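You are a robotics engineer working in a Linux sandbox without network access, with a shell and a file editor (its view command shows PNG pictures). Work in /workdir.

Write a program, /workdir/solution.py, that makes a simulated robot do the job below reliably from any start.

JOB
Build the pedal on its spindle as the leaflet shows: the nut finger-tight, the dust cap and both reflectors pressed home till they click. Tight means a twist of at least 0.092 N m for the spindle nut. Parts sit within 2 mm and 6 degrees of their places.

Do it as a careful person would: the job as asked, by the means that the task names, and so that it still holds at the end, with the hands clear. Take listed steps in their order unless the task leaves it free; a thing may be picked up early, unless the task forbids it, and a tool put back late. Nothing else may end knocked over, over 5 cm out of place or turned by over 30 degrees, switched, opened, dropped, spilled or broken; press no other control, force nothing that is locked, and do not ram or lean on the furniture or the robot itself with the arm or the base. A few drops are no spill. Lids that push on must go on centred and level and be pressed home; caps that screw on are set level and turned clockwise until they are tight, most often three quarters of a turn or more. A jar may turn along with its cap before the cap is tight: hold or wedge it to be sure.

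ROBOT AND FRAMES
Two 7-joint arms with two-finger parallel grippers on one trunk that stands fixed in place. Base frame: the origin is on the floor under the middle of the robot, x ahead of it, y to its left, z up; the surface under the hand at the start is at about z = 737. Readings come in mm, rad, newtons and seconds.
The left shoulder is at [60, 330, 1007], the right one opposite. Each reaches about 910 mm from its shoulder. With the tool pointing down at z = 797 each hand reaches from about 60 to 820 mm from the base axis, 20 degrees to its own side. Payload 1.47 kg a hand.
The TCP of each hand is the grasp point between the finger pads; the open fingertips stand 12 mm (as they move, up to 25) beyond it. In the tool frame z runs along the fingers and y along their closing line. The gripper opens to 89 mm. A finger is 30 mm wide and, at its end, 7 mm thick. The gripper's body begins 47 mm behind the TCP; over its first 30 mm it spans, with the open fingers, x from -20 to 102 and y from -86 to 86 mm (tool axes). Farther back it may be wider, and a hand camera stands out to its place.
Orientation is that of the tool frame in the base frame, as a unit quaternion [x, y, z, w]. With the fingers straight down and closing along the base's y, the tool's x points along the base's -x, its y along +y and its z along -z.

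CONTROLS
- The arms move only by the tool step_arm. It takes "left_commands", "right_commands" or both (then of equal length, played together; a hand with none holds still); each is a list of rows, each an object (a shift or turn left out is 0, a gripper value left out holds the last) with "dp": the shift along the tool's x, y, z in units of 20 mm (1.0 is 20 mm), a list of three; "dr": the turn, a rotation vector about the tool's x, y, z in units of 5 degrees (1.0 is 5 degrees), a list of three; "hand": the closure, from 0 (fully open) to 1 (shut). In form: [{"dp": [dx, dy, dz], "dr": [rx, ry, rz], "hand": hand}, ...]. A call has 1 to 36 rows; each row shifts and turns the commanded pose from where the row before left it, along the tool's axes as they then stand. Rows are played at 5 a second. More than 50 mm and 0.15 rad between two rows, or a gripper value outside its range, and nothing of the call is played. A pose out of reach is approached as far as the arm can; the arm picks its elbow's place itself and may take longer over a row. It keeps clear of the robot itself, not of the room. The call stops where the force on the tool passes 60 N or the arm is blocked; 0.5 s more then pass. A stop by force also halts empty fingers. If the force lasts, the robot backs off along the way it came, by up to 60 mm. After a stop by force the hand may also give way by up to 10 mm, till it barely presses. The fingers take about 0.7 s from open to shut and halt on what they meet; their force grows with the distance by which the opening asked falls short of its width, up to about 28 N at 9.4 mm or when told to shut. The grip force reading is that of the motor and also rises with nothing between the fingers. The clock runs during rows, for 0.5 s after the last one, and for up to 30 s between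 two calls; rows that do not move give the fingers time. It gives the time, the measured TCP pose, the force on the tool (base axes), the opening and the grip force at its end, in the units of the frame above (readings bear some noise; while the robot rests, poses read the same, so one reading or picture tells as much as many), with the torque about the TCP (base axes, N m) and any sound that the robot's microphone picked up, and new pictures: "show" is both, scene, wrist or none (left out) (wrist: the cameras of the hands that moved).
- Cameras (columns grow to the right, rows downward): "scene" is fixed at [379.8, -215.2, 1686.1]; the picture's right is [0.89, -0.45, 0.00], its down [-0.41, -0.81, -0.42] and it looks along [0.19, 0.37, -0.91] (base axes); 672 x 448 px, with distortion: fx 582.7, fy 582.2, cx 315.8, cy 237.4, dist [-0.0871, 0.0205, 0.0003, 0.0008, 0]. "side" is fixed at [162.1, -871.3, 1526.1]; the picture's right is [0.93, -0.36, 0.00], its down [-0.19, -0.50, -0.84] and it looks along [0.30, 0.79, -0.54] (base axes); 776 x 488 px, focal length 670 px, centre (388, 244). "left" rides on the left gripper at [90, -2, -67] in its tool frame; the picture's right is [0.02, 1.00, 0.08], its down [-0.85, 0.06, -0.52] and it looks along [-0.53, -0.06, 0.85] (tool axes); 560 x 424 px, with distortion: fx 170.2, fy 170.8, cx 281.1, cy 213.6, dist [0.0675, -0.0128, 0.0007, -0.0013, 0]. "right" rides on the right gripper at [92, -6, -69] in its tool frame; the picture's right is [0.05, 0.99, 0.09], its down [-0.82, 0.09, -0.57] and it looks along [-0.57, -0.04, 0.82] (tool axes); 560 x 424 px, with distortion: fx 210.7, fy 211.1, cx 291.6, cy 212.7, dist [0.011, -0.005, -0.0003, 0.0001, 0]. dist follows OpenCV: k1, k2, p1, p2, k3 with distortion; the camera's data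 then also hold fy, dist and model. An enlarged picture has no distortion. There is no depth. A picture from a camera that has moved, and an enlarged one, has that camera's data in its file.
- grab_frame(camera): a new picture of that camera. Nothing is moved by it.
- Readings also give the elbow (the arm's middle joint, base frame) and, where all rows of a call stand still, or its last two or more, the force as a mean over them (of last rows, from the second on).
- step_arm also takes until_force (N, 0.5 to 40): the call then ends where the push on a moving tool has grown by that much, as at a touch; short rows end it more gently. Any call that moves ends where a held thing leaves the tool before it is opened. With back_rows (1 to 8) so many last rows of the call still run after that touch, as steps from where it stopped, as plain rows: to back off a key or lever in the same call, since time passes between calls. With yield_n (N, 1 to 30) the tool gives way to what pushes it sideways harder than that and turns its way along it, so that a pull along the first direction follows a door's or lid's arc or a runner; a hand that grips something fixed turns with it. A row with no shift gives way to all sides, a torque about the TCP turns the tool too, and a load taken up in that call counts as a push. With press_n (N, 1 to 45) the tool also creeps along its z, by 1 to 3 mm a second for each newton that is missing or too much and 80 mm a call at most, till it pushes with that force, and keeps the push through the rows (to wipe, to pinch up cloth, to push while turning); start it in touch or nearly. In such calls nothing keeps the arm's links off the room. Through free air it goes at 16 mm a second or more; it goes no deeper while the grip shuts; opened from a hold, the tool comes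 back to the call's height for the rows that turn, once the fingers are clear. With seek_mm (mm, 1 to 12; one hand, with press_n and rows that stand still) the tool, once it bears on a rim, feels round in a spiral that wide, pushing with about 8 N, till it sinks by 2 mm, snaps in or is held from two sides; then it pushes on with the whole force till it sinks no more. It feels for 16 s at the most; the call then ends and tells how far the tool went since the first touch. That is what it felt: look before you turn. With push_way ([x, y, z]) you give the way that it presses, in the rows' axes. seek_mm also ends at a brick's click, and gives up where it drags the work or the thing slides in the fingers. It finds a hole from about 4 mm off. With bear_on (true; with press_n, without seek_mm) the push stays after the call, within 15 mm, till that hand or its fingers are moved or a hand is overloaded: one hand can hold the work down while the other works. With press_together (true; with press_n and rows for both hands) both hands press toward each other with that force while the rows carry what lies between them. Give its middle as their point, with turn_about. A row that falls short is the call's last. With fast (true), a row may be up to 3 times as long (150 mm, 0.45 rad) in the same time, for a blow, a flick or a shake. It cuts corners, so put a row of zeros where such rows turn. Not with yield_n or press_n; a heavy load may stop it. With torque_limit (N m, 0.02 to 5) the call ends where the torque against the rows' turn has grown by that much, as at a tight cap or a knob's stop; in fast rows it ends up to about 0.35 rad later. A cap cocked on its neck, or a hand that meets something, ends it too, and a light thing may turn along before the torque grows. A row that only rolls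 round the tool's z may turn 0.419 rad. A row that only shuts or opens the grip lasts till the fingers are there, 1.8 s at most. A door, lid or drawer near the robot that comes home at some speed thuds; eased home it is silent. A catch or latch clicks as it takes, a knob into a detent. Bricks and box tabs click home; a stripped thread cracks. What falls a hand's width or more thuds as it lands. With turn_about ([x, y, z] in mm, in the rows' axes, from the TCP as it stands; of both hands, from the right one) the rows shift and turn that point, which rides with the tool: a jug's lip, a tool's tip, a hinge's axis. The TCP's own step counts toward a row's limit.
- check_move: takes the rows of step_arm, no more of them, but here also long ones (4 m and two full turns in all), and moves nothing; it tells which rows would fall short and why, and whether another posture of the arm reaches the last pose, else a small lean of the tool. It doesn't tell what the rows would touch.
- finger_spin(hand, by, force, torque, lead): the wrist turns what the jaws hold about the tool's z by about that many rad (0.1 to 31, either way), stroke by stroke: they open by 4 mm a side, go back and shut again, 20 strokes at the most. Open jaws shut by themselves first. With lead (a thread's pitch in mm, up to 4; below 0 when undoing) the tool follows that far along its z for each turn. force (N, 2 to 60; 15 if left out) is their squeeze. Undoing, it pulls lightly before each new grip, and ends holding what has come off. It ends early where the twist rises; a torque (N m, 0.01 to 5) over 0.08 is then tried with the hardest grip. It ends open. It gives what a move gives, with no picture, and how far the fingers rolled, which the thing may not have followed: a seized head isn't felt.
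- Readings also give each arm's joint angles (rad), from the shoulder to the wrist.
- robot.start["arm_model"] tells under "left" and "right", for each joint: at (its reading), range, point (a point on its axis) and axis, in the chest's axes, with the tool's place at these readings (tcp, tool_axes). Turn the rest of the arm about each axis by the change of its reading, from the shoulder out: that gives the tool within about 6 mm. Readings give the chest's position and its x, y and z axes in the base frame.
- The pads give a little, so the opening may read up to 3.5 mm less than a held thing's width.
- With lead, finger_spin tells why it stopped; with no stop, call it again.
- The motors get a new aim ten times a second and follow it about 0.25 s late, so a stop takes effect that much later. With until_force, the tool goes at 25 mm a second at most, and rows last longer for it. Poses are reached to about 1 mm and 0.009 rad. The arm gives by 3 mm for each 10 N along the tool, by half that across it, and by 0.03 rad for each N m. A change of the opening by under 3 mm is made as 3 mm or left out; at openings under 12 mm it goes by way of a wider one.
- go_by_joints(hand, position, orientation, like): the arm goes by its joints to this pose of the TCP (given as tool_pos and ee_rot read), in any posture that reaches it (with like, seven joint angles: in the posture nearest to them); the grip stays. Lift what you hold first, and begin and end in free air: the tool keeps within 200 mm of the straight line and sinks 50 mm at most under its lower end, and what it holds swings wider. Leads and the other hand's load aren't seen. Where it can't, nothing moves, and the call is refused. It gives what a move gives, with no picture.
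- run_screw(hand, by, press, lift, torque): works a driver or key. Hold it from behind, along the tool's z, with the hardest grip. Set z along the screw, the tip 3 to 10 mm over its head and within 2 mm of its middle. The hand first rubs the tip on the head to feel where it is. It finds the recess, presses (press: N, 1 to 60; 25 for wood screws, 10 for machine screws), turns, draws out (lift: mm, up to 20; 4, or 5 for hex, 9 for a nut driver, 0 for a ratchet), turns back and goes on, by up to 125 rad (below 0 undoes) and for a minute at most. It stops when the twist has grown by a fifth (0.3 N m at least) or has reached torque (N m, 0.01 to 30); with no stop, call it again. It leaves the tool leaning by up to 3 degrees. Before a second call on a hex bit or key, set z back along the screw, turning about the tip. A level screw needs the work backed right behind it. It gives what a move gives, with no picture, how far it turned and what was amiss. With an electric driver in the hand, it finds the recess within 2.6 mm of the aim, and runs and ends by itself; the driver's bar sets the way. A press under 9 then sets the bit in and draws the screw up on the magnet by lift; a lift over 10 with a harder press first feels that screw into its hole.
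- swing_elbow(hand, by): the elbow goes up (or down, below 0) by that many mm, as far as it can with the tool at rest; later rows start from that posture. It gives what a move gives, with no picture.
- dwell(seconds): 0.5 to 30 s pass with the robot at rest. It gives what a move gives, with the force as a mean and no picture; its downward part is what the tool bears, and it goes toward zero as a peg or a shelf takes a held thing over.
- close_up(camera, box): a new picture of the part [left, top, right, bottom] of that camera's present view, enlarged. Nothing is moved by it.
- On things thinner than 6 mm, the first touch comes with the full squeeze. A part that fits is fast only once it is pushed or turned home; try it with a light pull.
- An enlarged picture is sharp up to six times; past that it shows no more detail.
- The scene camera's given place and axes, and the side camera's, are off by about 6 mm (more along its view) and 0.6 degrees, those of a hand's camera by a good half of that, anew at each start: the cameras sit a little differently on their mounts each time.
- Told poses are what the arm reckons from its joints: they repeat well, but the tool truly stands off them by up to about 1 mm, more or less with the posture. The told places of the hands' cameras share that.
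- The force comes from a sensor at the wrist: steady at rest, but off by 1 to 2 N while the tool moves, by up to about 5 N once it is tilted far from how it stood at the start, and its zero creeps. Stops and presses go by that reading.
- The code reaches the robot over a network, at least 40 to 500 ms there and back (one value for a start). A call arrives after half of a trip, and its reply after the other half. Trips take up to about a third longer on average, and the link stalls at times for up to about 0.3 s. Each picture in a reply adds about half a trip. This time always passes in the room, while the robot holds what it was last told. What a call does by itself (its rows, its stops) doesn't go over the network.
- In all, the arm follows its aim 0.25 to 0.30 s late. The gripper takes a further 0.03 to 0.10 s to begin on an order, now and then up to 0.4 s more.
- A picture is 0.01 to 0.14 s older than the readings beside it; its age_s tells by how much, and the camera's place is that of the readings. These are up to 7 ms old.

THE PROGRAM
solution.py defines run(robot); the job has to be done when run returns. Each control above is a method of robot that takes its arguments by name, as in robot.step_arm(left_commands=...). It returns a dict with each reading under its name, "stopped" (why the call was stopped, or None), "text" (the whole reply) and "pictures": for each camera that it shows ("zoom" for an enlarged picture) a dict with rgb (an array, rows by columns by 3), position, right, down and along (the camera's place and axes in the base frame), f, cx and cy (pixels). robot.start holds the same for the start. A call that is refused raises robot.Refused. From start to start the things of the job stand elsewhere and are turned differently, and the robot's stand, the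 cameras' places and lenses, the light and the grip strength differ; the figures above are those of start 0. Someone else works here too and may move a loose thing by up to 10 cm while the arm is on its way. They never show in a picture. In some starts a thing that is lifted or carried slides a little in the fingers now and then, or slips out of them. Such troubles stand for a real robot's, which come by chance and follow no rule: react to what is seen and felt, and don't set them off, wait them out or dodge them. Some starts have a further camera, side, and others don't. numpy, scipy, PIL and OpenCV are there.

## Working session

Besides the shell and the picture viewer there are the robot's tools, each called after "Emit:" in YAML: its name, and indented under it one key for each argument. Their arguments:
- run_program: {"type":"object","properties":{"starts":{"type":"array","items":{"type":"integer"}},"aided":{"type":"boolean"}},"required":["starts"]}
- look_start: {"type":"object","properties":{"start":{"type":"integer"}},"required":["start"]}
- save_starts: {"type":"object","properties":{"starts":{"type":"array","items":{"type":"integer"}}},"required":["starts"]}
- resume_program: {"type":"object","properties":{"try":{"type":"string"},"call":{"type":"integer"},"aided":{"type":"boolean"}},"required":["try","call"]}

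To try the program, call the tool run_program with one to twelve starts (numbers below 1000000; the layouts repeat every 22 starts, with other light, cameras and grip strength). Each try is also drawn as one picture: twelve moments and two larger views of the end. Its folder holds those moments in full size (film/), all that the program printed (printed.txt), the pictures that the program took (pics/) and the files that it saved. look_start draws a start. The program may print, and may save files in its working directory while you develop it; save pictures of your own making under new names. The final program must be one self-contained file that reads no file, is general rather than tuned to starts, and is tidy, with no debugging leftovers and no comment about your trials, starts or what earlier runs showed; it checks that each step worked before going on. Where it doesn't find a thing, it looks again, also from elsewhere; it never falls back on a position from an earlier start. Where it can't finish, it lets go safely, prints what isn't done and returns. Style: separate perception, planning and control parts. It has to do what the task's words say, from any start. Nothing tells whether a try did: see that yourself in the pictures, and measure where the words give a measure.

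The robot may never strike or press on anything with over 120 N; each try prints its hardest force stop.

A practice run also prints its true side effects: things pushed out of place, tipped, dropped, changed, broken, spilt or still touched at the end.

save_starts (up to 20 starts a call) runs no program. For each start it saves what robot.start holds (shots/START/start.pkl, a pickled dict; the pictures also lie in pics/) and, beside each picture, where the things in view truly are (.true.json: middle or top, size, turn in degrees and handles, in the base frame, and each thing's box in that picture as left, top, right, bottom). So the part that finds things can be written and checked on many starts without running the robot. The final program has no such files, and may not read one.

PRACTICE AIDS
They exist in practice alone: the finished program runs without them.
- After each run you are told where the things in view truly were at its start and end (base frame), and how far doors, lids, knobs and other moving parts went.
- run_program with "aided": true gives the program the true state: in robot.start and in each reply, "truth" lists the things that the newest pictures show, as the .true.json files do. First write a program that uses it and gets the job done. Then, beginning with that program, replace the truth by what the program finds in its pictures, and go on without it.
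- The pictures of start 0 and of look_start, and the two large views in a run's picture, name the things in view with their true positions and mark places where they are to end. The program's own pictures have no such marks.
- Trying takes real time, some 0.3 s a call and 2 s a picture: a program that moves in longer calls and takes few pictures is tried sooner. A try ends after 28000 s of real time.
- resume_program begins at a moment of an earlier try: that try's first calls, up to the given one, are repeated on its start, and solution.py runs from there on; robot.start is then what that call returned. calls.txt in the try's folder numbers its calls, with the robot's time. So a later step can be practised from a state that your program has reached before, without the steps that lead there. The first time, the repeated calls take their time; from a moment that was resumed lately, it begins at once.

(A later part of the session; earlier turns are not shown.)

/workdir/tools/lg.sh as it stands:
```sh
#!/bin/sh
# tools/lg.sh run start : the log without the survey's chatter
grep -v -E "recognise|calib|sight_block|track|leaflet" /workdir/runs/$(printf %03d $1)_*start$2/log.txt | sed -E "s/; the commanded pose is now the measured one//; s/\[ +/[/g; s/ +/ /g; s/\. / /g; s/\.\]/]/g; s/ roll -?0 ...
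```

Emit:
run_program:
  starts: [186,187,188,189,190,191,192,193,194,195,198,199]

```text
start 186: the program ran to its end; ended at 1519 s after 1055 calls; force stops 0; side effects: none; picture: runs/047_start186/film.png
truly, at the start (base frame, mm): pedal seal middle [549.0, 208.0, 759.0], turned 82.0 degrees; red sealed bearing middle [546.0, -75.0, 760.0], turned 89.0 degrees; pedal body middle [480.0, 78.0, 783.0], turned -20.0 degrees; green sealed bearing middle [618.0, 209.0, 761.0], turned -95.0 degrees; spindle nut middle [537.0, -184.0, 742.0], turned 121.0 degrees; dust cap middle [640.0, 176.0, 760.0], turned -145.0 degrees; pedal reflector middle [715.0, -12.0, 775.0], turned 98.0 degrees; pedal reflector middle [711.0, -64.0, 775.0], turned 113.0 degrees; spindle block middle [602.0, 66.0, 815.0], turned -91.0 degrees; pedal board middle [631.0, 66.0, 750.0], turned -91.0 degrees
truly, at the end (base frame, mm): pedal seal middle [603.0, 67.0, 790.0], turned 117.0 degrees; red sealed bearing middle [603.0, 67.0, 795.0], turned 130.0 degrees; pedal body middle [479.0, 78.0, 782.0], turned -20.0 degrees; green sealed bearing middle [619.0, 209.0, 761.0], turned -95.0 degrees; spindle nut middle [537.0, -184.0, 742.0], turned 121.0 degrees; dust cap middle [640.0, 177.0, 760.0], turned -145.0 degrees; pedal reflector middle [716.0, -11.0, 775.0], turned 98.0 degrees; pedal reflector middle [712.0, -63.0, 775.0], turned 113.0 degrees
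seal: fitted
red bearing: fitted
body: it could not be taken from where it was last seen
body: it could not be taken from where it was last seen
body: it could not be taken from where it was last seen
body: it could not be taken from where it was last seen
body: it could not be taken from where it was last seen
body: it could not be taken from where it was last seen
body: it could not be taken from where it was last seen
body: it could not be taken from where it was last seen
Stopped, as the body could not be fitted. Not done: body, green bearing, nut, dust cap, first reflector, second reflector.
real 2007 cpu 639 views 500 elbow 419.1

start 187: the program ran to its end; ended at 1427 s after 942 calls; force stops 0; side effects: none; picture: runs/047_start187/film.png
truly, at the start (base frame, mm): pedal seal middle [508.0, -100.0, 769.0], turned 90.0 degrees; red sealed bearing middle [600.0, 169.0, 770.0], turned 83.0 degrees; pedal body middle [696.0, -64.0, 799.0], turned 113.0 degrees; green sealed bearing middle [663.0, 147.0, 770.0], turned 63.0 degrees; spindle nut middle [766.0, 86.0, 763.0], turned 81.0 degrees; dust cap middle [488.0, 128.0, 758.0], turned 150.0 degrees; pedal reflector middle [653.0, -119.0, 784.0], turned 70.0 degrees; pedal reflector middle [641.0, -142.0, 784.0], turned 81.0 degrees; spindle block middle [604.0, 18.0, 824.0], turned -109.0 degrees; pedal board middle [632.0, 8.0, 760.0], turned -109.0 degrees
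truly, at the end (base frame, mm): pedal seal middle [607.0, 19.0, 800.0], turned 125.0 degrees; red sealed bearing middle [607.0, 19.0, 805.0], turned -11.0 degrees; pedal body middle [608.0, 19.0, 839.0], turned 71.0 degrees; green sealed bearing middle [607.0, 19.0, 875.0], turned 39.0 degrees; spindle nut middle [607.0, 19.0, 884.0], turned -47.0 degrees; dust cap middle [607.0, 19.0, 884.0], turned 146.0 degrees; pedal reflector middle [621.0, 58.0, 842.0], turned 71.0 degrees; pedal reflector middle [594.0, -19.0, 842.0], turned 71.0 degrees
seal: fitted
red bearing: fitted
body: the spindle did not show where it was
body: fitted
green bearing: fitted
nut: fitted
dust cap: fitted
first reflector: fitted
second reflector: fitted
real 1833 cpu 186 views 119 elbow 415.7

start 188: the program ran to its end; ended at 1185 s after 809 calls; force stops 0; side effects: none; picture: runs/047_start188/film.png
truly, at the start (base frame, mm): pedal seal middle [600.0, 175.0, 755.0], turned -101.0 degrees; red sealed bearing middle [666.0, 163.0, 756.0], turned -83.0 degrees; pedal body middle [757.0, 168.0, 786.0], turned 48.0 degrees; green sealed bearing middle [547.0, -107.0, 757.0], turned -116.0 degrees; spindle nut middle [699.0, 119.0, 750.0], turned -111.0 degrees; dust cap middle [628.0, -154.0, 756.0], turned -167.0 degrees; pedal reflector middle [696.0, -95.0, 771.0], turned 96.0 degrees; pedal reflector middle [688.0, -146.0, 771.0], turned -91.0 degrees; spindle block middle [627.0, 24.0, 811.0], turned -101.0 degrees; pedal board middle [656.0, 18.0, 746.0], turned -101.0 degrees
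truly, at the end (base frame, mm): pedal seal middle [629.0, 25.0, 787.0], turned -88.0 degrees; red sealed bearing middle [629.0, 25.0, 792.0], turned -47.0 degrees; pedal body middle [629.0, 25.0, 827.0], turned -100.0 degrees; green sealed bearing middle [629.0, 24.0, 864.0], turned -109.0 degrees; spindle nut middle [629.0, 25.0, 872.0], turned 153.0 degrees; dust cap middle [629.0, 25.0, 873.0], turned -139.0 degrees; pedal reflector middle [636.0, 65.0, 830.0], turned 80.0 degrees; pedal reflector middle [622.0, -16.0, 830.0], turned -100.0 degrees
seal: fitted
red bearing: fitted
body: fitted
green bearing: fitted
nut: fitted
dust cap: fitted
first reflector: fitted
second reflector: fitted
real 1701 cpu 168 views 103 elbow 529.9

start 189: the program ran to its end; ended at 1292 s after 856 calls; force stops 0; side effects: none; picture: runs/047_start189/film.png
truly, at the start (base frame, mm): pedal seal middle [561.0, 173.0, 756.0], turned -75.0 degrees; red sealed bearing middle [527.0, -110.0, 757.0], turned -80.0 degrees; pedal body middle [756.0, 242.0, 751.0], turned 122.0 degrees; green sealed bearing middle [629.0, 166.0, 757.0], turned -74.0 degrees; spindle nut middle [782.0, 21.0, 739.0], turned -115.0 degrees; dust cap middle [547.0, 119.0, 756.0], turned 20.0 degrees; pedal reflector middle [692.0, -76.0, 772.0], turned 76.0 degrees; pedal reflector middle [677.0, -108.0, 772.0], turned 65.0 degrees; spindle block middle [598.0, 26.0, 812.0], turned -97.0 degrees; pedal board middle [627.0, 22.0, 747.0], turned -97.0 degrees
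truly, at the end (base frame, mm): pedal seal middle [599.0, 26.0, 787.0], turned -97.0 degrees; red sealed bearing middle [599.0, 26.0, 792.0], turned -69.0 degrees; pedal body middle [599.0, 26.0, 827.0], turned 82.0 degrees; green sealed bearing middle [599.0, 26.0, 864.0], turned -85.0 degrees; spindle nut middle [599.0, 26.0, 873.0], turned 8.0 degrees; dust cap middle [599.0, 26.0, 873.0], turned 54.0 degrees; pedal reflector middle [594.0, -15.0, 830.0], turned 82.0 degrees; pedal reflector middle [605.0, 67.0, 830.0], turned 83.0 degrees
seal: fitted
red bearing: fitted
body: fitted
green bearing: fitted
nut: fitted
dust cap: fitted
first reflector: fitted
second reflector: fitted
real 1600 cpu 195 views 110 elbow 440.9

start 190: the program ran to its end; ended at 1644 s after 1238 calls; force stops 0; side effects: none; picture: runs/047_start190/film.png
truly, at the start (base frame, mm): pedal seal middle [553.0, 97.0, 762.0], turned -69.0 degrees; red sealed bearing middle [620.0, 108.0, 763.0], turned -71.0 degrees; pedal body middle [660.0, 202.0, 780.0], turned 178.0 degrees; green sealed bearing middle [595.0, -167.0, 764.0], turned -96.0 degrees; spindle nut middle [659.0, -232.0, 746.0], turned 76.0 degrees; dust cap middle [787.0, 27.0, 752.0], turned 96.0 degrees; pedal reflector middle [715.0, -99.0, 777.0], turned 116.0 degrees; pedal reflector middle [764.0, -129.0, 777.0], turned 111.0 degrees; spindle block middle [624.0, -27.0, 814.0], turned -81.0 degrees; pedal board middle [652.0, -23.0, 754.0], turned -81.0 degrees
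truly, at the end (base frame, mm): pedal seal middle [626.0, -26.0, 792.0], turned -81.0 degrees; red sealed bearing middle [627.0, -25.0, 796.0], turned -110.0 degrees; pedal body middle [626.0, -25.0, 829.0], turned 100.0 degrees; green sealed bearing middle [627.0, -25.0, 863.0], turned -8.0 degrees; spindle nut middle [609.0, -11.0, 782.0], turned -83.0 degrees; dust cap middle [787.0, 27.0, 752.0], turned 96.0 degrees; pedal reflector middle [716.0, -99.0, 777.0], turned 116.0 degrees; pedal reflector middle [765.0, -128.0, 777.0], turned 111.0 degrees
seal: fitted
red bearing: fitted
body: fitted
green bearing: the green bearing is not in the fingers
green bearing: it has turned in the fingers
green bearing: fitted
nut: the nut is not in the fingers
nut: it could not be taken from where it was last seen
nut: it could not be taken from where it was last seen
nut: it could not be taken from where it was last seen
nut: it could not be taken from where it was last seen
nut: it could not be taken from where it was last seen
nut: it could not be taken from where it was last seen
nut: it could not be taken from where it was last seen
nut: it could not be taken from where it was last seen
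Stopped, as the nut could not be fitted. Not done: nut, dust cap, first reflector, second reflector.
real 2060 cpu 437 views 558 elbow 388.0

start 191: the program ran to its end; ended at 1402 s after 804 calls; force stops 0; side effects: none; picture: runs/047_start191/film.png
truly, at the start (base frame, mm): pedal seal middle [567.0, -205.0, 771.0], turned 58.0 degrees; red sealed bearing middle [618.0, 88.0, 772.0], turned -73.0 degrees; pedal body middle [731.0, 135.0, 802.0], turned 134.0 degrees; green sealed bearing middle [551.0, 84.0, 772.0], turned -87.0 degrees; spindle nut middle [807.0, -15.0, 753.0], turned 7.0 degrees; dust cap middle [523.0, 41.0, 771.0], turned -33.0 degrees; pedal reflector middle [724.0, -140.0, 787.0], turned 89.0 degrees; pedal reflector middle [743.0, -211.0, 787.0], turned 78.0 degrees; spindle block middle [614.0, -57.0, 827.0], turned -87.0 degrees; pedal board middle [644.0, -55.0, 762.0], turned -87.0 degrees
truly, at the end (base frame, mm): pedal seal middle [615.0, -56.0, 803.0], turned 70.0 degrees; red sealed bearing middle [615.0, -56.0, 808.0], turned -36.0 degrees; pedal body middle [615.0, -56.0, 843.0], turned 94.0 degrees; green sealed bearing middle [615.0, -56.0, 880.0], turned -102.0 degrees; spindle nut middle [615.0, -56.0, 889.0], turned 47.0 degrees; dust cap middle [615.0, -56.0, 889.0], turned -35.0 degrees; pedal reflector middle [618.0, -98.0, 846.0], turned 94.0 degrees; pedal reflector middle [613.0, -14.0, 846.0], turned 94.0 degrees
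seal: fitted
red bearing: fitted
body: fitted
green bearing: fitted
nut: fitted
dust cap: fitted
first reflector: fitted
second reflector: fitted
real 1871 cpu 154 views 108 elbow 362.1

start 192: the program ran to its end; ended at 1369 s after 772 calls; force stops 0; side effects: none; picture: runs/047_start192/film.png
truly, at the start (base frame, mm): pedal seal middle [586.0, -199.0, 763.0], turned -93.0 degrees; red sealed bearing middle [546.0, 82.0, 764.0], turned -103.0 degrees; pedal body middle [559.0, 191.0, 781.0], turned 94.0 degrees; green sealed bearing middle [614.0, 92.0, 764.0], turned 112.0 degrees; spindle nut middle [700.0, -178.0, 757.0], turned -158.0 degrees; dust cap middle [527.0, 12.0, 763.0], turned 105.0 degrees; pedal reflector middle [739.0, -119.0, 778.0], turned 97.0 degrees; pedal reflector middle [756.0, -159.0, 778.0], turned 115.0 degrees; spindle block middle [619.0, -51.0, 818.0], turned -82.0 degrees; pedal board middle [648.0, -46.0, 754.0], turned -82.0 degrees
truly, at the end (base frame, mm): pedal seal middle [621.0, -49.0, 794.0], turned -91.0 degrees; red sealed bearing middle [621.0, -49.0, 799.0], turned -150.0 degrees; pedal body middle [621.0, -49.0, 833.0], turned 98.0 degrees; green sealed bearing middle [621.0, -49.0, 870.0], turned 96.0 degrees; spindle nut middle [621.0, -49.0, 878.0], turned -78.0 degrees; dust cap middle [621.0, -49.0, 879.0], turned 107.0 degrees; pedal reflector middle [627.0, -90.0, 836.0], turned 96.0 degrees; pedal reflector middle [616.0, -9.0, 836.0], turned 98.0 degrees
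seal: fitted
red bearing: fitted
body: fitted
green bearing: fitted
nut: fitted
dust cap: fitted
first reflector: fitted
second reflector: fitted
real 1646 cpu 154 views 105 elbow 325.1

start 193: the program ran to its end; ended at 970 s after 698 calls; force stops 0; side effects: none; picture: runs/047_start193/film.png
truly, at the start (base frame, mm): pedal seal middle [646.0, 109.0, 756.0], turned 99.0 degrees; red sealed bearing middle [711.0, 99.0, 756.0], turned -109.0 degrees; pedal body middle [548.0, 107.0, 774.0], turned 100.0 degrees; green sealed bearing middle [585.0, -164.0, 757.0], turned -107.0 degrees; spindle nut middle [778.0, 98.0, 750.0], turned -72.0 degrees; dust cap middle [711.0, -278.0, 744.0], turned 80.0 degrees; pedal reflector middle [731.0, -145.0, 771.0], turned 92.0 degrees; pedal reflector middle [742.0, -222.0, 771.0], turned 92.0 degrees; spindle block middle [667.0, -38.0, 810.0], turned -102.0 degrees
truly, at the end (base frame, mm): pedal seal middle [671.0, -36.0, 786.0], turned 88.0 degrees; red sealed bearing middle [671.0, -36.0, 792.0], turned -121.0 degrees; pedal body middle [669.0, -37.0, 826.0], turned 75.0 degrees; green sealed bearing middle [671.0, -35.0, 876.0], turned -85.0 degrees; spindle nut middle [781.0, 99.0, 750.0], turned -73.0 degrees; dust cap middle [711.0, -278.0, 744.0], turned 80.0 degrees; pedal reflector middle [733.0, -143.0, 771.0], turned 92.0 degrees; pedal reflector middle [744.0, -220.0, 771.0], turned 92.0 degrees
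seal: fitted
red bearing: fitted
body: the spindle did not show where it was
body: the spindle did not show where it was
body: fitted
green bearing: the spindle did not show where it was
green bearing: the spindle did not show where it was
green bearing: the spindle did not show where it was
green bearing: the spindle did not show where it was
green bearing: the spindle did not show where it was
green bearing: the spindle did not show where it was
green bearing: the spindle did not show where it was
green bearing: the spindle did not show where it was
Stopped, as the green bearing could not be fitted. Not done: green bearing, nut, dust cap, first reflector, second reflector.
real 1184 cpu 163 views 89 elbow 502.9

start 194: the program ran to its end; ended at 1078 s after 695 calls; force stops 0; side effects: none; picture: runs/047_start194/film.png
truly, at the start (base frame, mm): pedal seal middle [602.0, 231.0, 756.0], turned -94.0 degrees; red sealed bearing middle [564.0, -43.0, 757.0], turned 113.0 degrees; pedal body middle [791.0, 227.0, 785.0], turned -101.0 degrees; green sealed bearing middle [667.0, 222.0, 757.0], turned 83.0 degrees; spindle nut middle [639.0, 184.0, 751.0], turned -137.0 degrees; dust cap middle [576.0, -147.0, 745.0], turned 58.0 degrees; pedal reflector middle [707.0, -45.0, 771.0], turned -107.0 degrees; pedal reflector middle [713.0, -87.0, 771.0], turned 93.0 degrees; spindle block middle [635.0, 87.0, 810.0], turned -98.0 degrees; pedal board middle [663.0, 83.0, 747.0], turned -98.0 degrees
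truly, at the end (base frame, mm): pedal seal middle [637.0, 86.0, 786.0], turned -104.0 degrees; red sealed bearing middle [636.0, 86.0, 791.0], turned 128.0 degrees; pedal body middle [636.0, 86.0, 825.0], turned -96.0 degrees; green sealed bearing middle [636.0, 86.0, 861.0], turned 73.0 degrees; spindle nut middle [636.0, 86.0, 869.0], turned 89.0 degrees; dust cap middle [636.0, 86.0, 869.0], turned 85.0 degrees; pedal reflector middle [632.0, 47.0, 827.0], turned -97.0 degrees; pedal reflector middle [641.0, 126.0, 828.0], turned 84.0 degrees
seal: fitted
red bearing: fitted
body: fitted
green bearing: fitted
nut: fitted
dust cap: fitted
first reflector: fitted
second reflector: fitted
real 1371 cpu 141 views 104 elbow 445.9

start 195: the program ran to its end; ended at 2750 s after 1724 calls; force stops 0; side effects: none; picture: runs/047_start195/film.png
truly, at the start (base frame, mm): pedal seal middle [574.0, -112.0, 758.0], turned -88.0 degrees; red sealed bearing middle [599.0, 155.0, 759.0], turned 73.0 degrees; pedal body middle [639.0, -127.0, 787.0], turned 160.0 degrees; green sealed bearing middle [665.0, 149.0, 760.0], turned -96.0 degrees; spindle nut middle [571.0, 47.0, 753.0], turned 160.0 degrees; dust cap middle [825.0, -181.0, 748.0], turned -125.0 degrees; pedal reflector middle [715.0, -111.0, 773.0], turned 77.0 degrees; pedal reflector middle [741.0, -114.0, 773.0], turned 93.0 degrees; spindle block middle [638.0, 17.0, 811.0], turned -96.0 degrees; pedal board middle [666.0, 14.0, 750.0], turned -96.0 degrees
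truly, at the end (base frame, mm): 
seal: fitted
red bearing: fitted
body: fitted
green bearing: fitted
nut: fitted
dust cap: it could not be taken from where it was last seen
dust cap: the dust cap is not in the fingers
dust cap: it could not be taken from where it was last seen
dust cap: it could not be taken from where it was last seen
dust cap: it could not be taken from where it was last seen
dust cap: it could not be taken from where it was last seen
dust cap: it could not be taken from where it was last seen
dust cap: it could not be taken from where it was last seen
dust cap: it could not be taken from where it was last seen
dust cap: it could not be taken from where it was last seen
Stopped, as the dust cap could not be fitted. Not done: dust cap, first reflector, second reflector.
real 2817 cpu 455 views 600 elbow 439.8

start 198: the program ran to its end; ended at 1262 s after 867 calls; force stops 0; side effects: none; picture: runs/047_start198/film.png
truly, at the start (base frame, mm): pedal seal middle [530.0, 157.0, 759.0], turned 93.0 degrees; red sealed bearing middle [603.0, 165.0, 760.0], turned 95.0 degrees; pedal body middle [425.0, -6.0, 753.0], turned -86.0 degrees; green sealed bearing middle [560.0, -131.0, 761.0], turned 94.0 degrees; spindle nut middle [530.0, -115.0, 754.0], turned -59.0 degrees; dust cap middle [640.0, 265.0, 748.0], turned -144.0 degrees; pedal reflector middle [696.0, -73.0, 775.0], turned 80.0 degrees; pedal reflector middle [741.0, -105.0, 775.0], turned -92.0 degrees; spindle block middle [600.0, 19.0, 815.0], turned -84.0 degrees
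truly, at the end (base frame, mm): pedal seal middle [601.0, 20.0, 791.0], turned 96.0 degrees; red sealed bearing middle [601.0, 20.0, 796.0], turned 88.0 degrees; pedal body middle [601.0, 20.0, 831.0], turned 95.0 degrees; green sealed bearing middle [601.0, 20.0, 868.0], turned 104.0 degrees; spindle nut middle [601.0, 20.0, 877.0], turned -24.0 degrees; dust cap middle [601.0, 20.0, 877.0], turned -163.0 degrees; pedal reflector middle [597.0, 62.0, 834.0], turned 97.0 degrees; pedal reflector middle [605.0, -21.0, 834.0], turned -85.0 degrees
seal: fitted
red bearing: fitted
body: fitted
green bearing: it has turned in the fingers
green bearing: fitted
nut: fitted
dust cap: fitted
first reflector: fitted
second reflector: fitted
real 1663 cpu 168 views 114 elbow 439.1

start 199: the program ran to its end; ended at 1670 s after 1067 calls; force stops 0; side effects: none; picture: runs/047_start199/film.png
truly, at the start (base frame, mm): pedal seal middle [574.0, -111.0, 765.0], turned 91.0 degrees; red sealed bearing middle [621.0, 176.0, 766.0], turned 74.0 degrees; pedal body middle [524.0, 180.0, 784.0], turned 14.0 degrees; green sealed bearing middle [689.0, 165.0, 767.0], turned -83.0 degrees; spindle nut middle [784.0, -34.0, 760.0], turned -89.0 degrees; dust cap middle [508.0, -80.0, 754.0], turned -70.0 degrees; pedal reflector middle [736.0, -107.0, 781.0], turned 90.0 degrees; pedal reflector middle [741.0, -152.0, 781.0], turned 83.0 degrees; spindle block middle [651.0, 24.0, 822.0], turned -99.0 degrees
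truly, at the end (base frame, mm): pedal seal middle [654.0, 26.0, 797.0], turned 125.0 degrees; red sealed bearing middle [654.0, 26.0, 802.0], turned 64.0 degrees; pedal body middle [654.0, 26.0, 837.0], turned 81.0 degrees; green sealed bearing middle [654.0, 26.0, 875.0], turned -137.0 degrees; spindle nut middle [654.0, 26.0, 883.0], turned -167.0 degrees; dust cap middle [654.0, 26.0, 884.0], turned -23.0 degrees; pedal reflector middle [660.0, 67.0, 841.0], turned 82.0 degrees; pedal reflector middle [648.0, -15.0, 840.0], turned 79.0 degrees
seal: fitted
red bearing: fitted
body: fitted
green bearing: fitted
nut: fitted
dust cap: fitted
first reflector: fitted
second reflector: fitted
real 2017 cpu 174 views 114 elbow 449.9
```

```bash
cd /workdir; cp -r src src_047.bak; grep -h "wrench" runs/047_*/log.txt | cut -c1-250; cat tools/lq.sh tools/lf.sh; grep -n "SETBACK" runs/047_start186/log.txt | head -3; awk '/transfer body/{f=1} f' runs/047_start186/log.txt | head -20 | cut -c1-250
```

```text
[1409/139/1110] wrench True twist -16 0.01 -0.02 0.09 0.10 0.06 0.11 0.11 0.12 0.12 0.13 0.14 0.14 0.14 0.14 0.14 0.19 0.00
[1310/112/895] wrench True twist 1 0.00 0.03 0.09 0.10 0.10 0.10 0.11 0.11 0.10 0.20 0.01
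[1215/138/995] wrench True twist -29 -0.02 -0.03 0.07 0.08 0.10 0.11 0.11 0.11 0.12 0.12 0.12 0.12 0.18 -0.02
[1490/111/1086] wrench True twist -42 0.01 0.01 0.07 0.07 0.16 0.01
[1215/100/1014] wrench True twist 9 -0.02 -0.03 0.06 0.06 0.06 0.08 0.07 0.08 0.07 0.10 0.14 -0.02
[962/93/774] wrench True twist -10 0.01 0.02 0.09 0.08 0.09 0.10 0.10 0.11 0.08 0.11 0.14 0.21 0.01
[1749/128/1500] wrench True twist -21 0.02 -0.02 0.04 0.09 0.09 0.09 0.10 0.10 0.10 0.10 0.25 0.02
[1268/119/941] wrench True twist -59 0.01 0.00 0.08 0.07 0.07 0.07 0.08 0.09 0.16 0.00
[1668/133/1359] wrench True twist 36 -0.01 -0.02 0.08 0.09 0.10 0.10 0.11 0.12 0.12 0.12 0.12 0.12 0.19 -0.01
#!/bin/sh
# tools/lq.sh run start from to : the log between two robot times, without match scores
/workdir/tools/lg.sh $1 $2 | awk -v a=${3:-0} -v b=${4:-99999} '$1>=a && $1<=b' | sed -E 's/ [0-9]+:-?[01]\.[0-9][0-9]//g; s/ t[0-9]+\.[0-9]//g; s/ g0\.[0-9]+\/[01]\.[0-9]+//g' | sed -E 's/: the force on the tool changed[^]]*/ touch/; s/ =-?[01]\.[0-9]+//g' | cut -c1-${W:-280}
#!/bin/sh
# tools/lf.sh run start from to : the full log between two robot times
awk -F'[]/]' -v a=$3 -v b=$4 '$3>=a && $3<=b' /workdir/runs/$(printf %03d $1)_start$2/log.txt | sed -E 's/^\[[0-9]+\/[0-9]+\/([0-9]+)\]/\1/; s/ +/ /g; s/: the force on the tool changed[^]]*/ touch/; s/ roll -?0//g; s/ tilt 0.0//g; s/(h [0-9]+\.[0-9])[0-9]+/\1/' | grep -v "not reached" | cut -c1-${W:-230}
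112:[626/114/515] SETBACK it could not be taken from where it was last seen
140:[807/171/633] SETBACK it could not be taken from where it was last seen
180:[1034/251/782] SETBACK it could not be taken from where it was last seen
[614/111/498] transfer body right cost 1.4 w 31 pick [463.  80. 827.] face -180 lean 5 roll 0 end [601.  66. 879.] face -147 lean 5 roll 0 h 0.0 foot [-6.3   0.   89.03]
[626/114/515] loose body False [464.48  80.41 778.4 ] [464.48  80.41 738.08] yaw 161.2 tilt 0.0 table 738.1 v95:0.26 v96:0.17 =0.14 t2.8 v95:0.26 v96:0.21 =0.14 t179.4 
[626/114/515] SETBACK it could not be taken from where it was last seen
[632/114/525] track [600.41  69.2  749.84] yaw -0.5 tilt 0.0 [600.76  68.4  749.84] yaw -0.7 tilt 0.0 v97:0.91 v97:0.85
[648/120/525] recognise body [422.4   87.84 753.08] -> 0.28 [466.15  77.75 738.08] yaw 164.1 tilt 0.0 v102:0.26 v102:0.28 v102:0.24 
[658/122/525] recognise body [482.4   79.44 753.08] -> 0.3 [466.64  77.74 738.08] yaw 154.7 tilt 0.0 v103:0.27 v103:0.30 v103:0.26 
[664/124/525] recognise body [508.8   61.44 753.08] -> 0.13 [512.07  88.19 830.49] yaw 109.6 tilt 180.0 v104:0.09 v104:0.09 v104:0.14 
[667/124/540] not reached [1.35 0.06 0.06] [0.09 0.07 0.14]
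[670/125/541] track [600.35  68.37 749.84] yaw -0.8 tilt 0.0 [600.92  68.44 749.84] yaw -0.6 tilt 0.0 v105:0.94 v105:0.75
[680/130/541] recognise body [465.6   91.44 753.08] -> 0.24 [466.06  81.42 738.08] yaw 164.8 tilt 0.0 v110:0.25 v110:0.25 v110:0.23 
[683/132/541] recognise body [434.4   98.64 753.08] -> 0.27 [464.57  80.48 738.08] yaw 154.9 tilt 0.0 v111:0.29 v111:0.27 v111:0.24 
[689/134/541] recognise body [507.2   87.84 753.08] -> 0.11 [510.09  61.32 749.84] yaw 154.7 tilt 0.0 v112:0.08 v112:0.11 v112:0.07 
[696/137/541] recognise body [496.    81.04 753.08] -> 0.31 [466.53  79.37 738.08] yaw 164.8 tilt 0.0 v113:0.28 v113:0.32 v113:0.24 
[705/138/564] track [600.71  72.18 749.84] yaw -0.7 tilt 0.0 [602.03  72.89 749.84] yaw -0.7 tilt 0.0 v114:0.81 v114:0.51
[722/143/564] recognise body [516.8   48.24 753.08] -> 0.15 [542.94  76.94 749.84] yaw 89.6 tilt 0.0 v119:0.14 v119:0.16 v119:0.13 
[730/145/564] recognise body [448.8   35.84 753.08] -> 0.25 [463.67  79.55 738.08] yaw 148.8 tilt 0.0 v120:0.21 v120:0.25 v120:0.21 
[735/147/564] recognise body [491.2   23.84 753.08] -> 0.29 [466.11  80.06 738.08] yaw 143.1 tilt 0.0 v121:0.26 v121:0.30 v121:0.26 
[739/147/583] not reached [-0.25  1.06 -0.54] [0.06 0.41 0.25]
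[742/148/586] track [600.58  68.68 749.84] yaw -0.7 tilt 0.0 [601.12  68.97 749.84] yaw -0.7 tilt 0.0 v122:0.92 v122:0.67
[752/153/586] recognise body [431.2  124.24 753.08] -> 0.21 [464.89  81.04 738.08] yaw 145.1 tilt 0.0 v127:0.17 v127:0.22 v127:0.16 
```

```bash
cd /workdir && cat src/35_perception.py
```

```text
def crossing(views, points):
    """Where the lines of sight from the views through these points meet."""
    ways = [unit(point - view.eye) for view, point in zip(views, points)]
    across = [np.eye(3) - np.outer(way, way) for way in ways]
    return np.linalg.solve(sum(across), sum(a @ view.eye for a, view in zip(across, views)))


def measure(views, shape, guesses, radius, spread, blockers=()):
    """Finds the shape in each of two views and fits it to both: (the poorer agreement, pose)."""
    found = [match(view, shape, guesses, radius, spread, blockers, level=False) for view in views]
    best = best_of(found)[1]
    middle = crossing(views, [apply(pose, shape.middle) for _, pose in found])
    crossed = shift(*middle - apply(best, shape.middle)) @ best
    poses = [refine(views, shape, pose, spread, reach, blockers)
             for pose, reach in ((best, 1.5), (crossed, 1.5), (crossed, shape.radius / 13))]
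    return best_of((min(agreement(view, shape, pose, blockers) for view in views), pose) for pose in poses)


# ---------------------------------------------------------------------------------------------
# Perception: cameras, and finding things on the table
# ---------------------------------------------------------------------------------------------

SEEN = 0.3  # the agreement from which a shape counts as seen where it is expected
FOUND = 0.45  # the same for a search of the whole table
SURE = 0.6  # from here on no other lookout needs trying
PLAIN = 0.7  # from here on no other pose needs trying
LOOSE = [4, 4, 4, 4, 4, 4]  # the spread of a fit to a loose part
PAINTS = {"blue": (-1, 0, 1), "orange": (1, 0, -1), "red": (1, -1.6, 0.6), "green": (-1, 1.6, -0.6),
          "black": (-0.3, -0.4, -0.3)}  # weights of the logarithms of red, green and blue


def picture_pose(picture):
    pose = shift(*picture["position"])
    pose[:3, :3] = Rotation.from_matrix(np.transpose([picture[k] for k in ("right", "down", "along")])).as_matrix()
    return pose


class Camera:
    """A hand's camera. Its mount is its pose in the tool frame."""

    def __init__(self, robot, side, tool):
        self.robot, self.side = robot, side
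        self.lens = robot.grab_frame(camera=side)["pictures"][side]
        self.told = self.mount = inverse(tool) @ picture_pose(self.lens)
        self.calibrated = False

    def shoot(self, points):
        """An enlarged picture of these points of the tool frame, and the tool's pose according to it."""
        lens, local = self.lens, apply(inverse(self.mount), points)
        flat = np.clip(local[:, :2] / np.maximum(local[:, 2:], 1.0), -1.7, 1.7)
        square = np.minimum(dot(flat, flat), 3.0)[:, None]
        k1, k2 = lens.get("dist", (0, 0))[:2]
        pixels = flat * (1 + k1 * square + k2 * square ** 2) * lens["f"] + [lens["cx"], lens["cy"]]
        size = np.array(lens["rgb"].shape[1::-1])
        low, high = np.clip([pixels.min(0), pixels.max(0)], 0, size)
        extent = size * max(1 / 6, *(high - low) / size)
        corner = np.clip((low + high - extent) / 2, 0, size - extent)
        frame = [int(round(value)) for value in (*corner, *corner + extent)]
        picture = self.robot.close_up(camera=self.side, box=frame)["pictures"]["zoom"]
        return picture, picture_pose(picture) @ inverse(self.told)

    def sight_fingers(self, width, which):
        """Sightings of some of the two fingers, for calibrating."""
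        poses = [fingers(np.eye(4), width)[k][1] for k in which]
        picture, _ = self.shoot(np.vstack([around(apply(pose, finger_shape().points), 9) for pose in poses]))
        return [(View(picture, self.told), pose) for pose in poses]

    def calibrate(self, sightings):
        score, error = camera_error(sightings)
        if score > SEEN:
            self.mount, self.calibrated = error @ self.told, True


def paint_map(view, paint):
    return np.log(view.rgb + 8) @ np.float32(PAINTS[paint])


def painted(view, part, pose, blockers=()):
    """Whether the red or green band that tells the three rings apart is as it should be for this part."""
    if part.paint not in ("red", "green", "black"):
        return True
    points = apply(pose, part.shape.cloud)
    points = points[unblocked(view, points, blockers)]
    if len(points) < 8:
        return False
    redness = paint_map(view, "red")
    green, red = np.percentile(sample(redness, view.project(points)[None]), [8, 92]) - np.median(redness)
    return part.paint == ("black" if max(red, -green) < 0.3 else "red" if red > -green else "green")


class Overhead:
    """A view redrawn as a map of a level plane, with the parts hidden by known things marked."""

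    def __init__(self, view, low, high, height, cell):
        xs, ys = np.meshgrid(*[np.arange(a, b, cell) for a, b in zip(low, high)])
        self.view, self.cell, self.points = view, cell, np.dstack([xs, ys, np.full(xs.shape, height)])
        self.pixels = view.project(self.points)
        blur = max(0.3, 0.4 * cell / np.median(view.grain(self.points)))
        self.tones = np.log(sample(cv2.GaussianBlur(view.rgb, (0, 0), blur), self.pixels) + 8)

    def blurred(self, image, size):
        return cv2.GaussianBlur(image, (0, 0), size / self.cell)

    def open_to_view(self, things):
        hidden = np.zeros(self.view.size[::-1], np.uint8)
        for shape, pose in [*things, *self.view.blockers]:
            pixels = np.clip(self.view.project(around(apply(pose, shape.points), 2.5)), -1e4, 1e4)
            cv2.fillConvexPoly(hidden, cv2.convexHull(pixels.astype(np.int32)), 255)
        return (sample(hidden, self.pixels) == 0) & self.view.shows(self.points)

    def contrast(self):
        """The tones against those of the ground round about."""
        ground = cv2.medianBlur(np.uint8(70 * (self.tones - 2)), 2 * int(45 / self.cell) + 1)
        return self.tones - (np.float32(ground) / 70 + 2)

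    def peaks(self, scores, count, apart):
        """The highest (score, point), keeping a distance from each other."""
        scores, found = scores.copy(), []
        while len(found) < count and scores.max() > 0:
            row, col = np.unravel_index(scores.argmax(), scores.shape)
            found.append((float(scores[row, col]), self.points[row, col]))
            cv2.circle(scores, (int(col), int(row)), int(apart / self.cell), 0, -1)
        return found

    def spots(self, part, things):
        """Places that look like the part in colour and size."""
        likeness = self.contrast @ np.float32(PAINTS[part.paint])
        size = 2.5 if part.paint == "orange" else min(part.shape.radius / 2.2, 10)
        scores = self.blurred(likeness * self.open_to_view(things), size)
        window = np.ones((2 * int(2.5 * size / self.cell) + 1,) * 2, np.uint8)
        scores = np.minimum(scores, cv2.morphologyEx(scores, cv2.MORPH_TOPHAT, window))
        return self.peaks(scores, 6, max(12, 0.6 * part.shape.radius))

    def busy_spots(self, part, things):
        """Places with edges in all directions, as on bare steel, which has no colour of its own."""
        fine = self.blurred(self.tones, 0.7)
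        slope = cv2.Scharr(fine, -1, 1, 0) + 1j * cv2.Scharr(fine, -1, 0, 1)
        field = (slope ** 2).sum(-1) * self.open_to_view(things)
        total, real, imaginary = [self.blurred(np.float32(values), 0.5 * part.shape.radius)
                                  for values in (abs(field), field.real, field.imag)]
        return self.peaks(np.sqrt(np.maximum(total - np.hypot(real, imaginary), 0)), 6, 14)


def block_spots(overhead):
    """Places where something blue-grey is ringed by wood."""
    blueness = overhead.blurred(overhead.tones @ np.float32(PAINTS["blue"]), 6)

    def ring(radius):
        return np.array([ndimage.shift(blueness, radius / overhead.cell * spin[:2, 0], order=0, mode="nearest")
                         for spin in spins(22.5)])
    scores = np.percentile(ring(32), 25, axis=0) - np.percentile(ring(80), 75, axis=0)
    return [point for _, point in overhead.peaks(np.float32(scores * overhead.open_to_view([])), 3, 60)]


def sight_block(view, point):
    """The view and a pose, of any size, in which the block shows near this point; None if it does not."""
    guesses = [shift(*point) @ spin @ grown(size) for spin in spins(5, 90) for size in (0.88, 0.92, 0.96, 1.0, 1.05)]
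    score, pose = match(view, block_shape(), guesses, 35, [5, 5, 10, 0.3, 0.3, 5])
    return (view, pose) if score > FOUND else None


def size_block(sightings):
    """The block's pose and scale from two sightings."""
    (views, poses), shape = zip(*sightings), block_shape()
    middles = [apply(pose, 27 * UP) for pose in poses]
    ratio = length(crossing(views, middles) - views[0].eye) / length(middles[0] - views[0].eye)
    pose = refine(views, shape, about(views[0].eye, grown(ratio)) @ poses[0], [4, 4, 4, 0.6, 0.6, 2, 0.03], 2.5)
    return upright(pose, np.zeros(3)), float(length(pose[:3, 0]))


def track_board(view, scene):
    """Brings the places of the board and of the block up to date from one view, as far as they show in it."""
    def tracked(shape, pose):
        guesses = [pose @ turn(z=angle) for angle in range(-42, 43, 3)]
        score, found = match(view, shape, guesses, 110, [5, 5, 0.001, 0.001, 0.001, 5])
        return upright(found, np.zeros(3)) if score > SEEN else pose

    scene.move_board(tracked(scene.board_shape, scene.board))
    scene.move_block(tracked(scene.block_shape, scene.block))


def board_side(view, block, scale):
    """The square block's pose, turned so that the board and its fittings lie as in the view."""
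    shapes = [board_shape(), *fitting_shapes()[3:]]
    return best_of((sum(Trace(view, shape, block @ spin @ grown(scale)).best_shift(1, 4)[0] for shape in shapes),
                    block @ spin) for spin in spins(90))[1]


def find_leaflet(view, scene):
    """The pose of the sheet, from the step to white at its foot behind the board; None if there is none."""
    brightness = cv2.GaussianBlur(-paint_map(view, "black"), (0, 0), 1)
    depths, sides = np.arange(150, 380, 2.0), np.arange(-400, 401, 10.0)
    grid = np.dstack([*np.meshgrid(depths, sides), np.zeros((len(sides), len(depths)))])
    found = []
    for angle in np.arange(-30, 31):
        frame = placed(scene.board, [*scene.board[:2, 3], scene.table]) @ turn(z=angle)
        points = apply(frame, grid)
        seen = view.shows(points) & ~scene.over_board(points - 10 * frame[:3, 0])
        step = ndimage.correlate1d(sample(brightness, view.project(points)), np.repeat([-1, 0, 1], [5, 1, 5]) / 5, 1)
        scores = ndimage.uniform_filter1d(np.where(seen, np.tanh(2 * step), 0.15), 41, 0, mode="constant")
        row, col = np.unravel_index(scores.argmax(), scores.shape)
        found.append((scores[row, col], frame @ shift(*grid[row, col])))
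    score, pose = best_of(found)
    return pose if score > 0.25 else None


def resting_guesses(view, scene, part, point, rotations):
    """The part lying in each of these ways, so that its middle shows where this point does."""
    poses, pixel = [], view.project(point)
    for rotation in rotations:
        middle = point
        for _ in range(2):
            pose = part.resting(rotation, scene.ground(middle))
            middle = view.cast(pixel, apply(pose, part.shape.middle))
        poses.append(part.resting(rotation, scene.ground(middle)))
    return poses


def leads(overheads, scene, part):
    """The places where the part is most likely to lie, by colour, by texture and by outline."""
    things = scene.things(*scene.fittings[:len(PEGS)] if part.round else ())[1:]
    cues = [Overhead.spots] * (part.paint in PAINTS) + [Overhead.busy_spots] * (part.paint in ("steel", "red", "green"))
    ranked = []
    for cue in cues:
        found = sorted(((strength, overhead.view, point) for overhead in overheads
                        for strength, point in cue(overhead, part, things)), key=lambda entry: -entry[0])
        for strength, view, point in found[:10 if len(part.rests) < 30 else 4]:
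            grain = view.grain(point)
            shrink = max(1, round(part.shape.radius / 32 / grain))
            outline = max(Trace(view, part.shape, guess).best_shift(shrink, 0.6 * part.shape.radius / grain)[0]
                          for guess in resting_guesses(view, scene, part, point, part.rests))
            ranked.append((outline * np.sqrt(strength / found[0][0]), point))
    points = []
    for _, point in sorted(ranked, key=lambda entry: -entry[0]):
        if all(length(point - other) > 10 for other in points):
            points.append(point)
    return points[:4]


def likeliest(view, shape, fits):
    """The best of these (agreement, pose). Of two that agree alike, the one that accounts for more edges wins."""
    return max(fits, key=lambda entry: entry[0] * Trace(view, shape, entry[1]).weights.sum() ** 0.15)


def homed_in(find, part, pose, angle, propped):
    """The best (agreement, pose) that find gives for guesses round this pose.

    A part that may be propped up is tipped this way and that for as long as it then shows better.
    """
    def turned(axes, by):
        middle = apply(pose, part.shape.middle)
        return [pose] + [about(middle, turn(*sign * by * axis)) @ pose for axis in axes for sign in (-1, 1)]

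    before, (score, pose) = 0.0, find(turned([UP], angle))
    while propped and max(before + 0.02, SEEN) < score < PLAIN + 0.1:
        before, (score, pose) = score, best_of([(score, pose), find(turned(pose[:3, :3].T, 10))])
    return score, pose


def recognise(view, scene, part, point):
    """How well the part shows near this point, lying on any face or propped up: (agreement, pose).

    A fit that rests on few edges counts for less.
    """
    blockers, shape, propped = scene.standing(part.shape), part.shape, scene.may_prop(part, point)
    find = functools.partial(match, view, shape, radius=4, spread=LOOSE, blockers=blockers)

    def best(rotations):
        _, pose = find(resting_guesses(view, scene, part, point, rotations), radius=6 + 0.6 * shape.radius)
        fits = [homed_in(find, part, pose @ flip, 5, propped and part.round) for flip in part.flips]
        return likeliest(view, shape, fits)

    score, pose = best(part.rests)
    if propped and part is not scene.body and score < PLAIN:
        leaning = best([spin @ turn(x=lean) @ turn(z=90)
                        for spin in spins(12 if part.keyed else 30) for lean in (20, 40, 60, 78)])
        score, pose = best_of([(score, pose), leaning]) if leaning[0] > PLAIN - 0.1 else (score, pose)
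    rotation = placed(part.squared(pose, 12 if propped else 45), 0)
    rested, = resting_guesses(view, scene, part, apply(pose, shape.middle), [rotation])
    outline, whole = [trace.weights.sum() + 1 for trace in (
        Trace(view, shape, pose, scene.things(shape)[1:]), Trace(view, shape, shift(*point - shape.middle)))]
    return score * painted(view, part, pose, blockers) * min(outline / whole, 1) ** 0.3, rested


# ---------------------------------------------------------------------------------------------
# Perception: measuring from close by
# ---------------------------------------------------------------------------------------------

def gauge(views, scene, pose):
    """Brings the kit's size up to date from two views of the body, its largest part. Returns the body's pose."""
    body, blockers = scene.body, scene.standing(scene.body.shape)
    growth = length(refine(views, body.shape, pose, LOOSE + [0.02], 1.2, blockers)[:3, 0])
    scene.gauged.append(scene.scale * growth)
    if abs(np.median(scene.gauged) - scene.scale) > 0.002:
        scene.resize(float(np.median(scene.gauged)))
    return refine(views, body.shape, pose, LOOSE, 1.2, blockers)


def measure_loose(views, scene, part):
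    """Brings a loose part's pose up to date. Returns whether it is still where it was seen."""
    blockers, middle = scene.standing(part.shape), part.middle
    find = functools.partial(measure, views, part.shape, radius=14, spread=LOOSE, blockers=blockers)
    propped = scene.may_prop(part, middle)
    score, pose = likeliest(views[0], part.shape,
                            [homed_in(find, part, part.pose @ flip, 10, propped) for flip in part.flips])
    if score < SEEN or not any(painted(view, part, pose, blockers) for view in views):
        return False
    if part is scene.body and score > FOUND:
        pose = gauge(views, scene, pose)
    pose = part.squared(pose, 8 if propped else 20)
    offset = apply(pose, part.shape.middle) - middle
    if length(offset) < 8:
        scene.reframe(shift(*offset[:2]))
    rise = apply(pose, part.shape.points)[:, 2].min() - scene.ground(middle + offset)[2]
    if abs(rise) < 5:
        scene.reframe(shift(z=rise))
    part.pose = pose
    return True


def measure_upright(views, scene, shape, pose, period):
    """Measures a thing that may have slid or turned about its upright axis: (agreement, pose)."""
    found = (-1.0, pose)
    for angles in ((0, -5, 5), np.arange(0, period, 6)):
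        guesses = [(found[1] if found[0] > FOUND else pose) @ turn(z=angle) for angle in angles]
        found = best_of([found, measure(views, shape, guesses, 14, [4, 4, 4, 0.1, 0.1, 3], scene.standing(shape))])
        if found[0] > SURE + 0.05:
            break
    turned = heading(found[1][:3, 0]) - heading(pose[:3, 0])
    return found[0], found[1] @ turn(z=wrapped(turned, period) - turned)


def measure_fixture(views, scene):
    """Brings the poses of the block and of the body on it up to date. Returns whether they were seen."""
    body = scene.body
    score, pose = measure_upright(views, scene, scene.block_shape, scene.block, 90)
    block = upright(pose, UP * SPINDLE_TIP * scene.scale) if score > FOUND else scene.block
    if not body.mounted:
        scene.move_block(block)
        return score > FOUND
    bare, (score, pose) = score > SURE, measure_upright(views, scene, body.shape, body.pose, 180)
    if bare and score < SEEN / 2 and not body.seated:  # it has come off the spindle
        body.pose, body.mounted = None, False
    if score < FOUND:
        return False
    pose = upright(gauge(views, scene, pose) if score > SURE else pose, UP * 0.9 * body.shape.high[2])
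    if body.seated:  # it hides much of the block, and tells the spindle's place better
        block = placed(block, place(pose) - place(body.seat.home))
    scene.move_block(block)
    scene.move_body(pose)
    if body.seated and not scene.top_bearing.seated:  # till then it may lean
        score, block = measure(views, thread_shape().scaled(scene.scale), [block], 3, [1, 1, 0.1, 0.01, 0.01, 0.01],
                               scene.standing(scene.block_shape))
        if score > FOUND:
            scene.block = placed(scene.block, [*block[:2, 3], scene.block[2, 3]])
    return True


def measure_mounted(views, scene, part):
    """Brings up to date the pose of a part that was let go on its seat. Returns whether it is still there."""
    home, blockers = scene.home(part), scene.standing(part.shape)
    heights = np.arange(0, max(apply(inverse(home), place(part.pose))[2], 0) + 4, 4)

    def best(turns):
        guesses = [home @ shift(z=height) @ spin for height in heights for spin in turns]
        return measure(views, part.shape, guesses, 3, [0.5, 0.5, 3, 3, 3, 6], blockers)

    score, pose = best(spins(15, 60) if part.seat.threaded else [np.eye(4)])
    if part.round and score < SURE:  # it may hang askew
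        score, pose = best_of([(score, pose), best([spin @ turn(x=lean) for spin in spins(30) for lean in (14, 28)])])
    offset = apply(inverse(home) @ pose, part.shape.middle) - part.shape.middle
    if score < (FOUND if part.round else SEEN) or length(offset[:2]) > 4 or offset[2] < -3:
        return False
    part.pose = pose
    return any(painted(view, part, pose, blockers) for view in views)


def height_above_home(scene, part):
    return part.middle[2] - apply(scene.home(part), part.shape.middle)[2]


def body_skew(scene):
    """How far the mounted body is turned from lying square on the block, with its wings along the board."""
    return wrapped(heading(scene.body.pose[:3, 0]) - heading(scene.block[:3, 1]), 180)


def blur_all_but_orange(view):
    """Rids the view of edges that could be taken for a reflector's short ends. Bright wood is a little orange, too."""
    redness = cv2.GaussianBlur(np.log(view.rgb + 8) @ np.float32([1, -1, 0]), (0, 0), 1)
    orange = redness > np.median(redness) + 0.1 + view.rgb[..., 0] / 1000
    sharp = np.minimum(5 * cv2.GaussianBlur(np.float32(orange), (0, 0), 3.5), 1)[..., None]
    view.rgb, view.fields = sharp * view.rgb + (1 - sharp) * cv2.GaussianBlur(view.rgb, (0, 0), 12), {}


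def measure_held(view, tool, part, expected):
    """The held part's pose in the tool frame, or None. It may have slid, swung or rolled between the pads."""
    pivot, sideways = UP * (fingertip(10) - 6), turn(z=heading(tool[:3, 1]) - 90)
    spread = [0.7, 0.5, 2, 0.5, 2, 0.5 if part.keyed else 4]
    if part.keyed and abs(expected[1, 1]) > 0.7:  # of a slab seen face on, the distance and the swing hardly show
        spread[0] = spread[4] = 0.25
    if part.paint == "orange":
        blur_all_but_orange(view)
    swung = [about(pivot, turn(y=angle)) @ expected for angle in range(-48, 49, 8)]
    rolled = [expected @ turn(z=angle) for angle in range(-24, 25, 8)]
    score, pose = match(view, part.shape, [tool @ expected], 2.5, spread, axes=sideways, level=False)
    if score < SURE:
        moved = match(view, part.shape, tool @ np.array(swung + rolled), 12, spread, axes=sideways, level=False)
        score, pose = moved if moved[0] > score + 0.1 else (score, pose)
    sight = unit(min(apply(pose, part.shape.points), key=lambda point: point[2]) - view.eye)
    farther = dot(apply(pose @ inverse(expected), pivot) - apply(tool, pivot), sight)
    if part.keyed and abs(farther) < 1.8:  # so thin a part does not show its distance that closely
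        pose = shift(*-farther * sight) @ pose
    return inverse(tool) @ pose if score > SEEN else None
```

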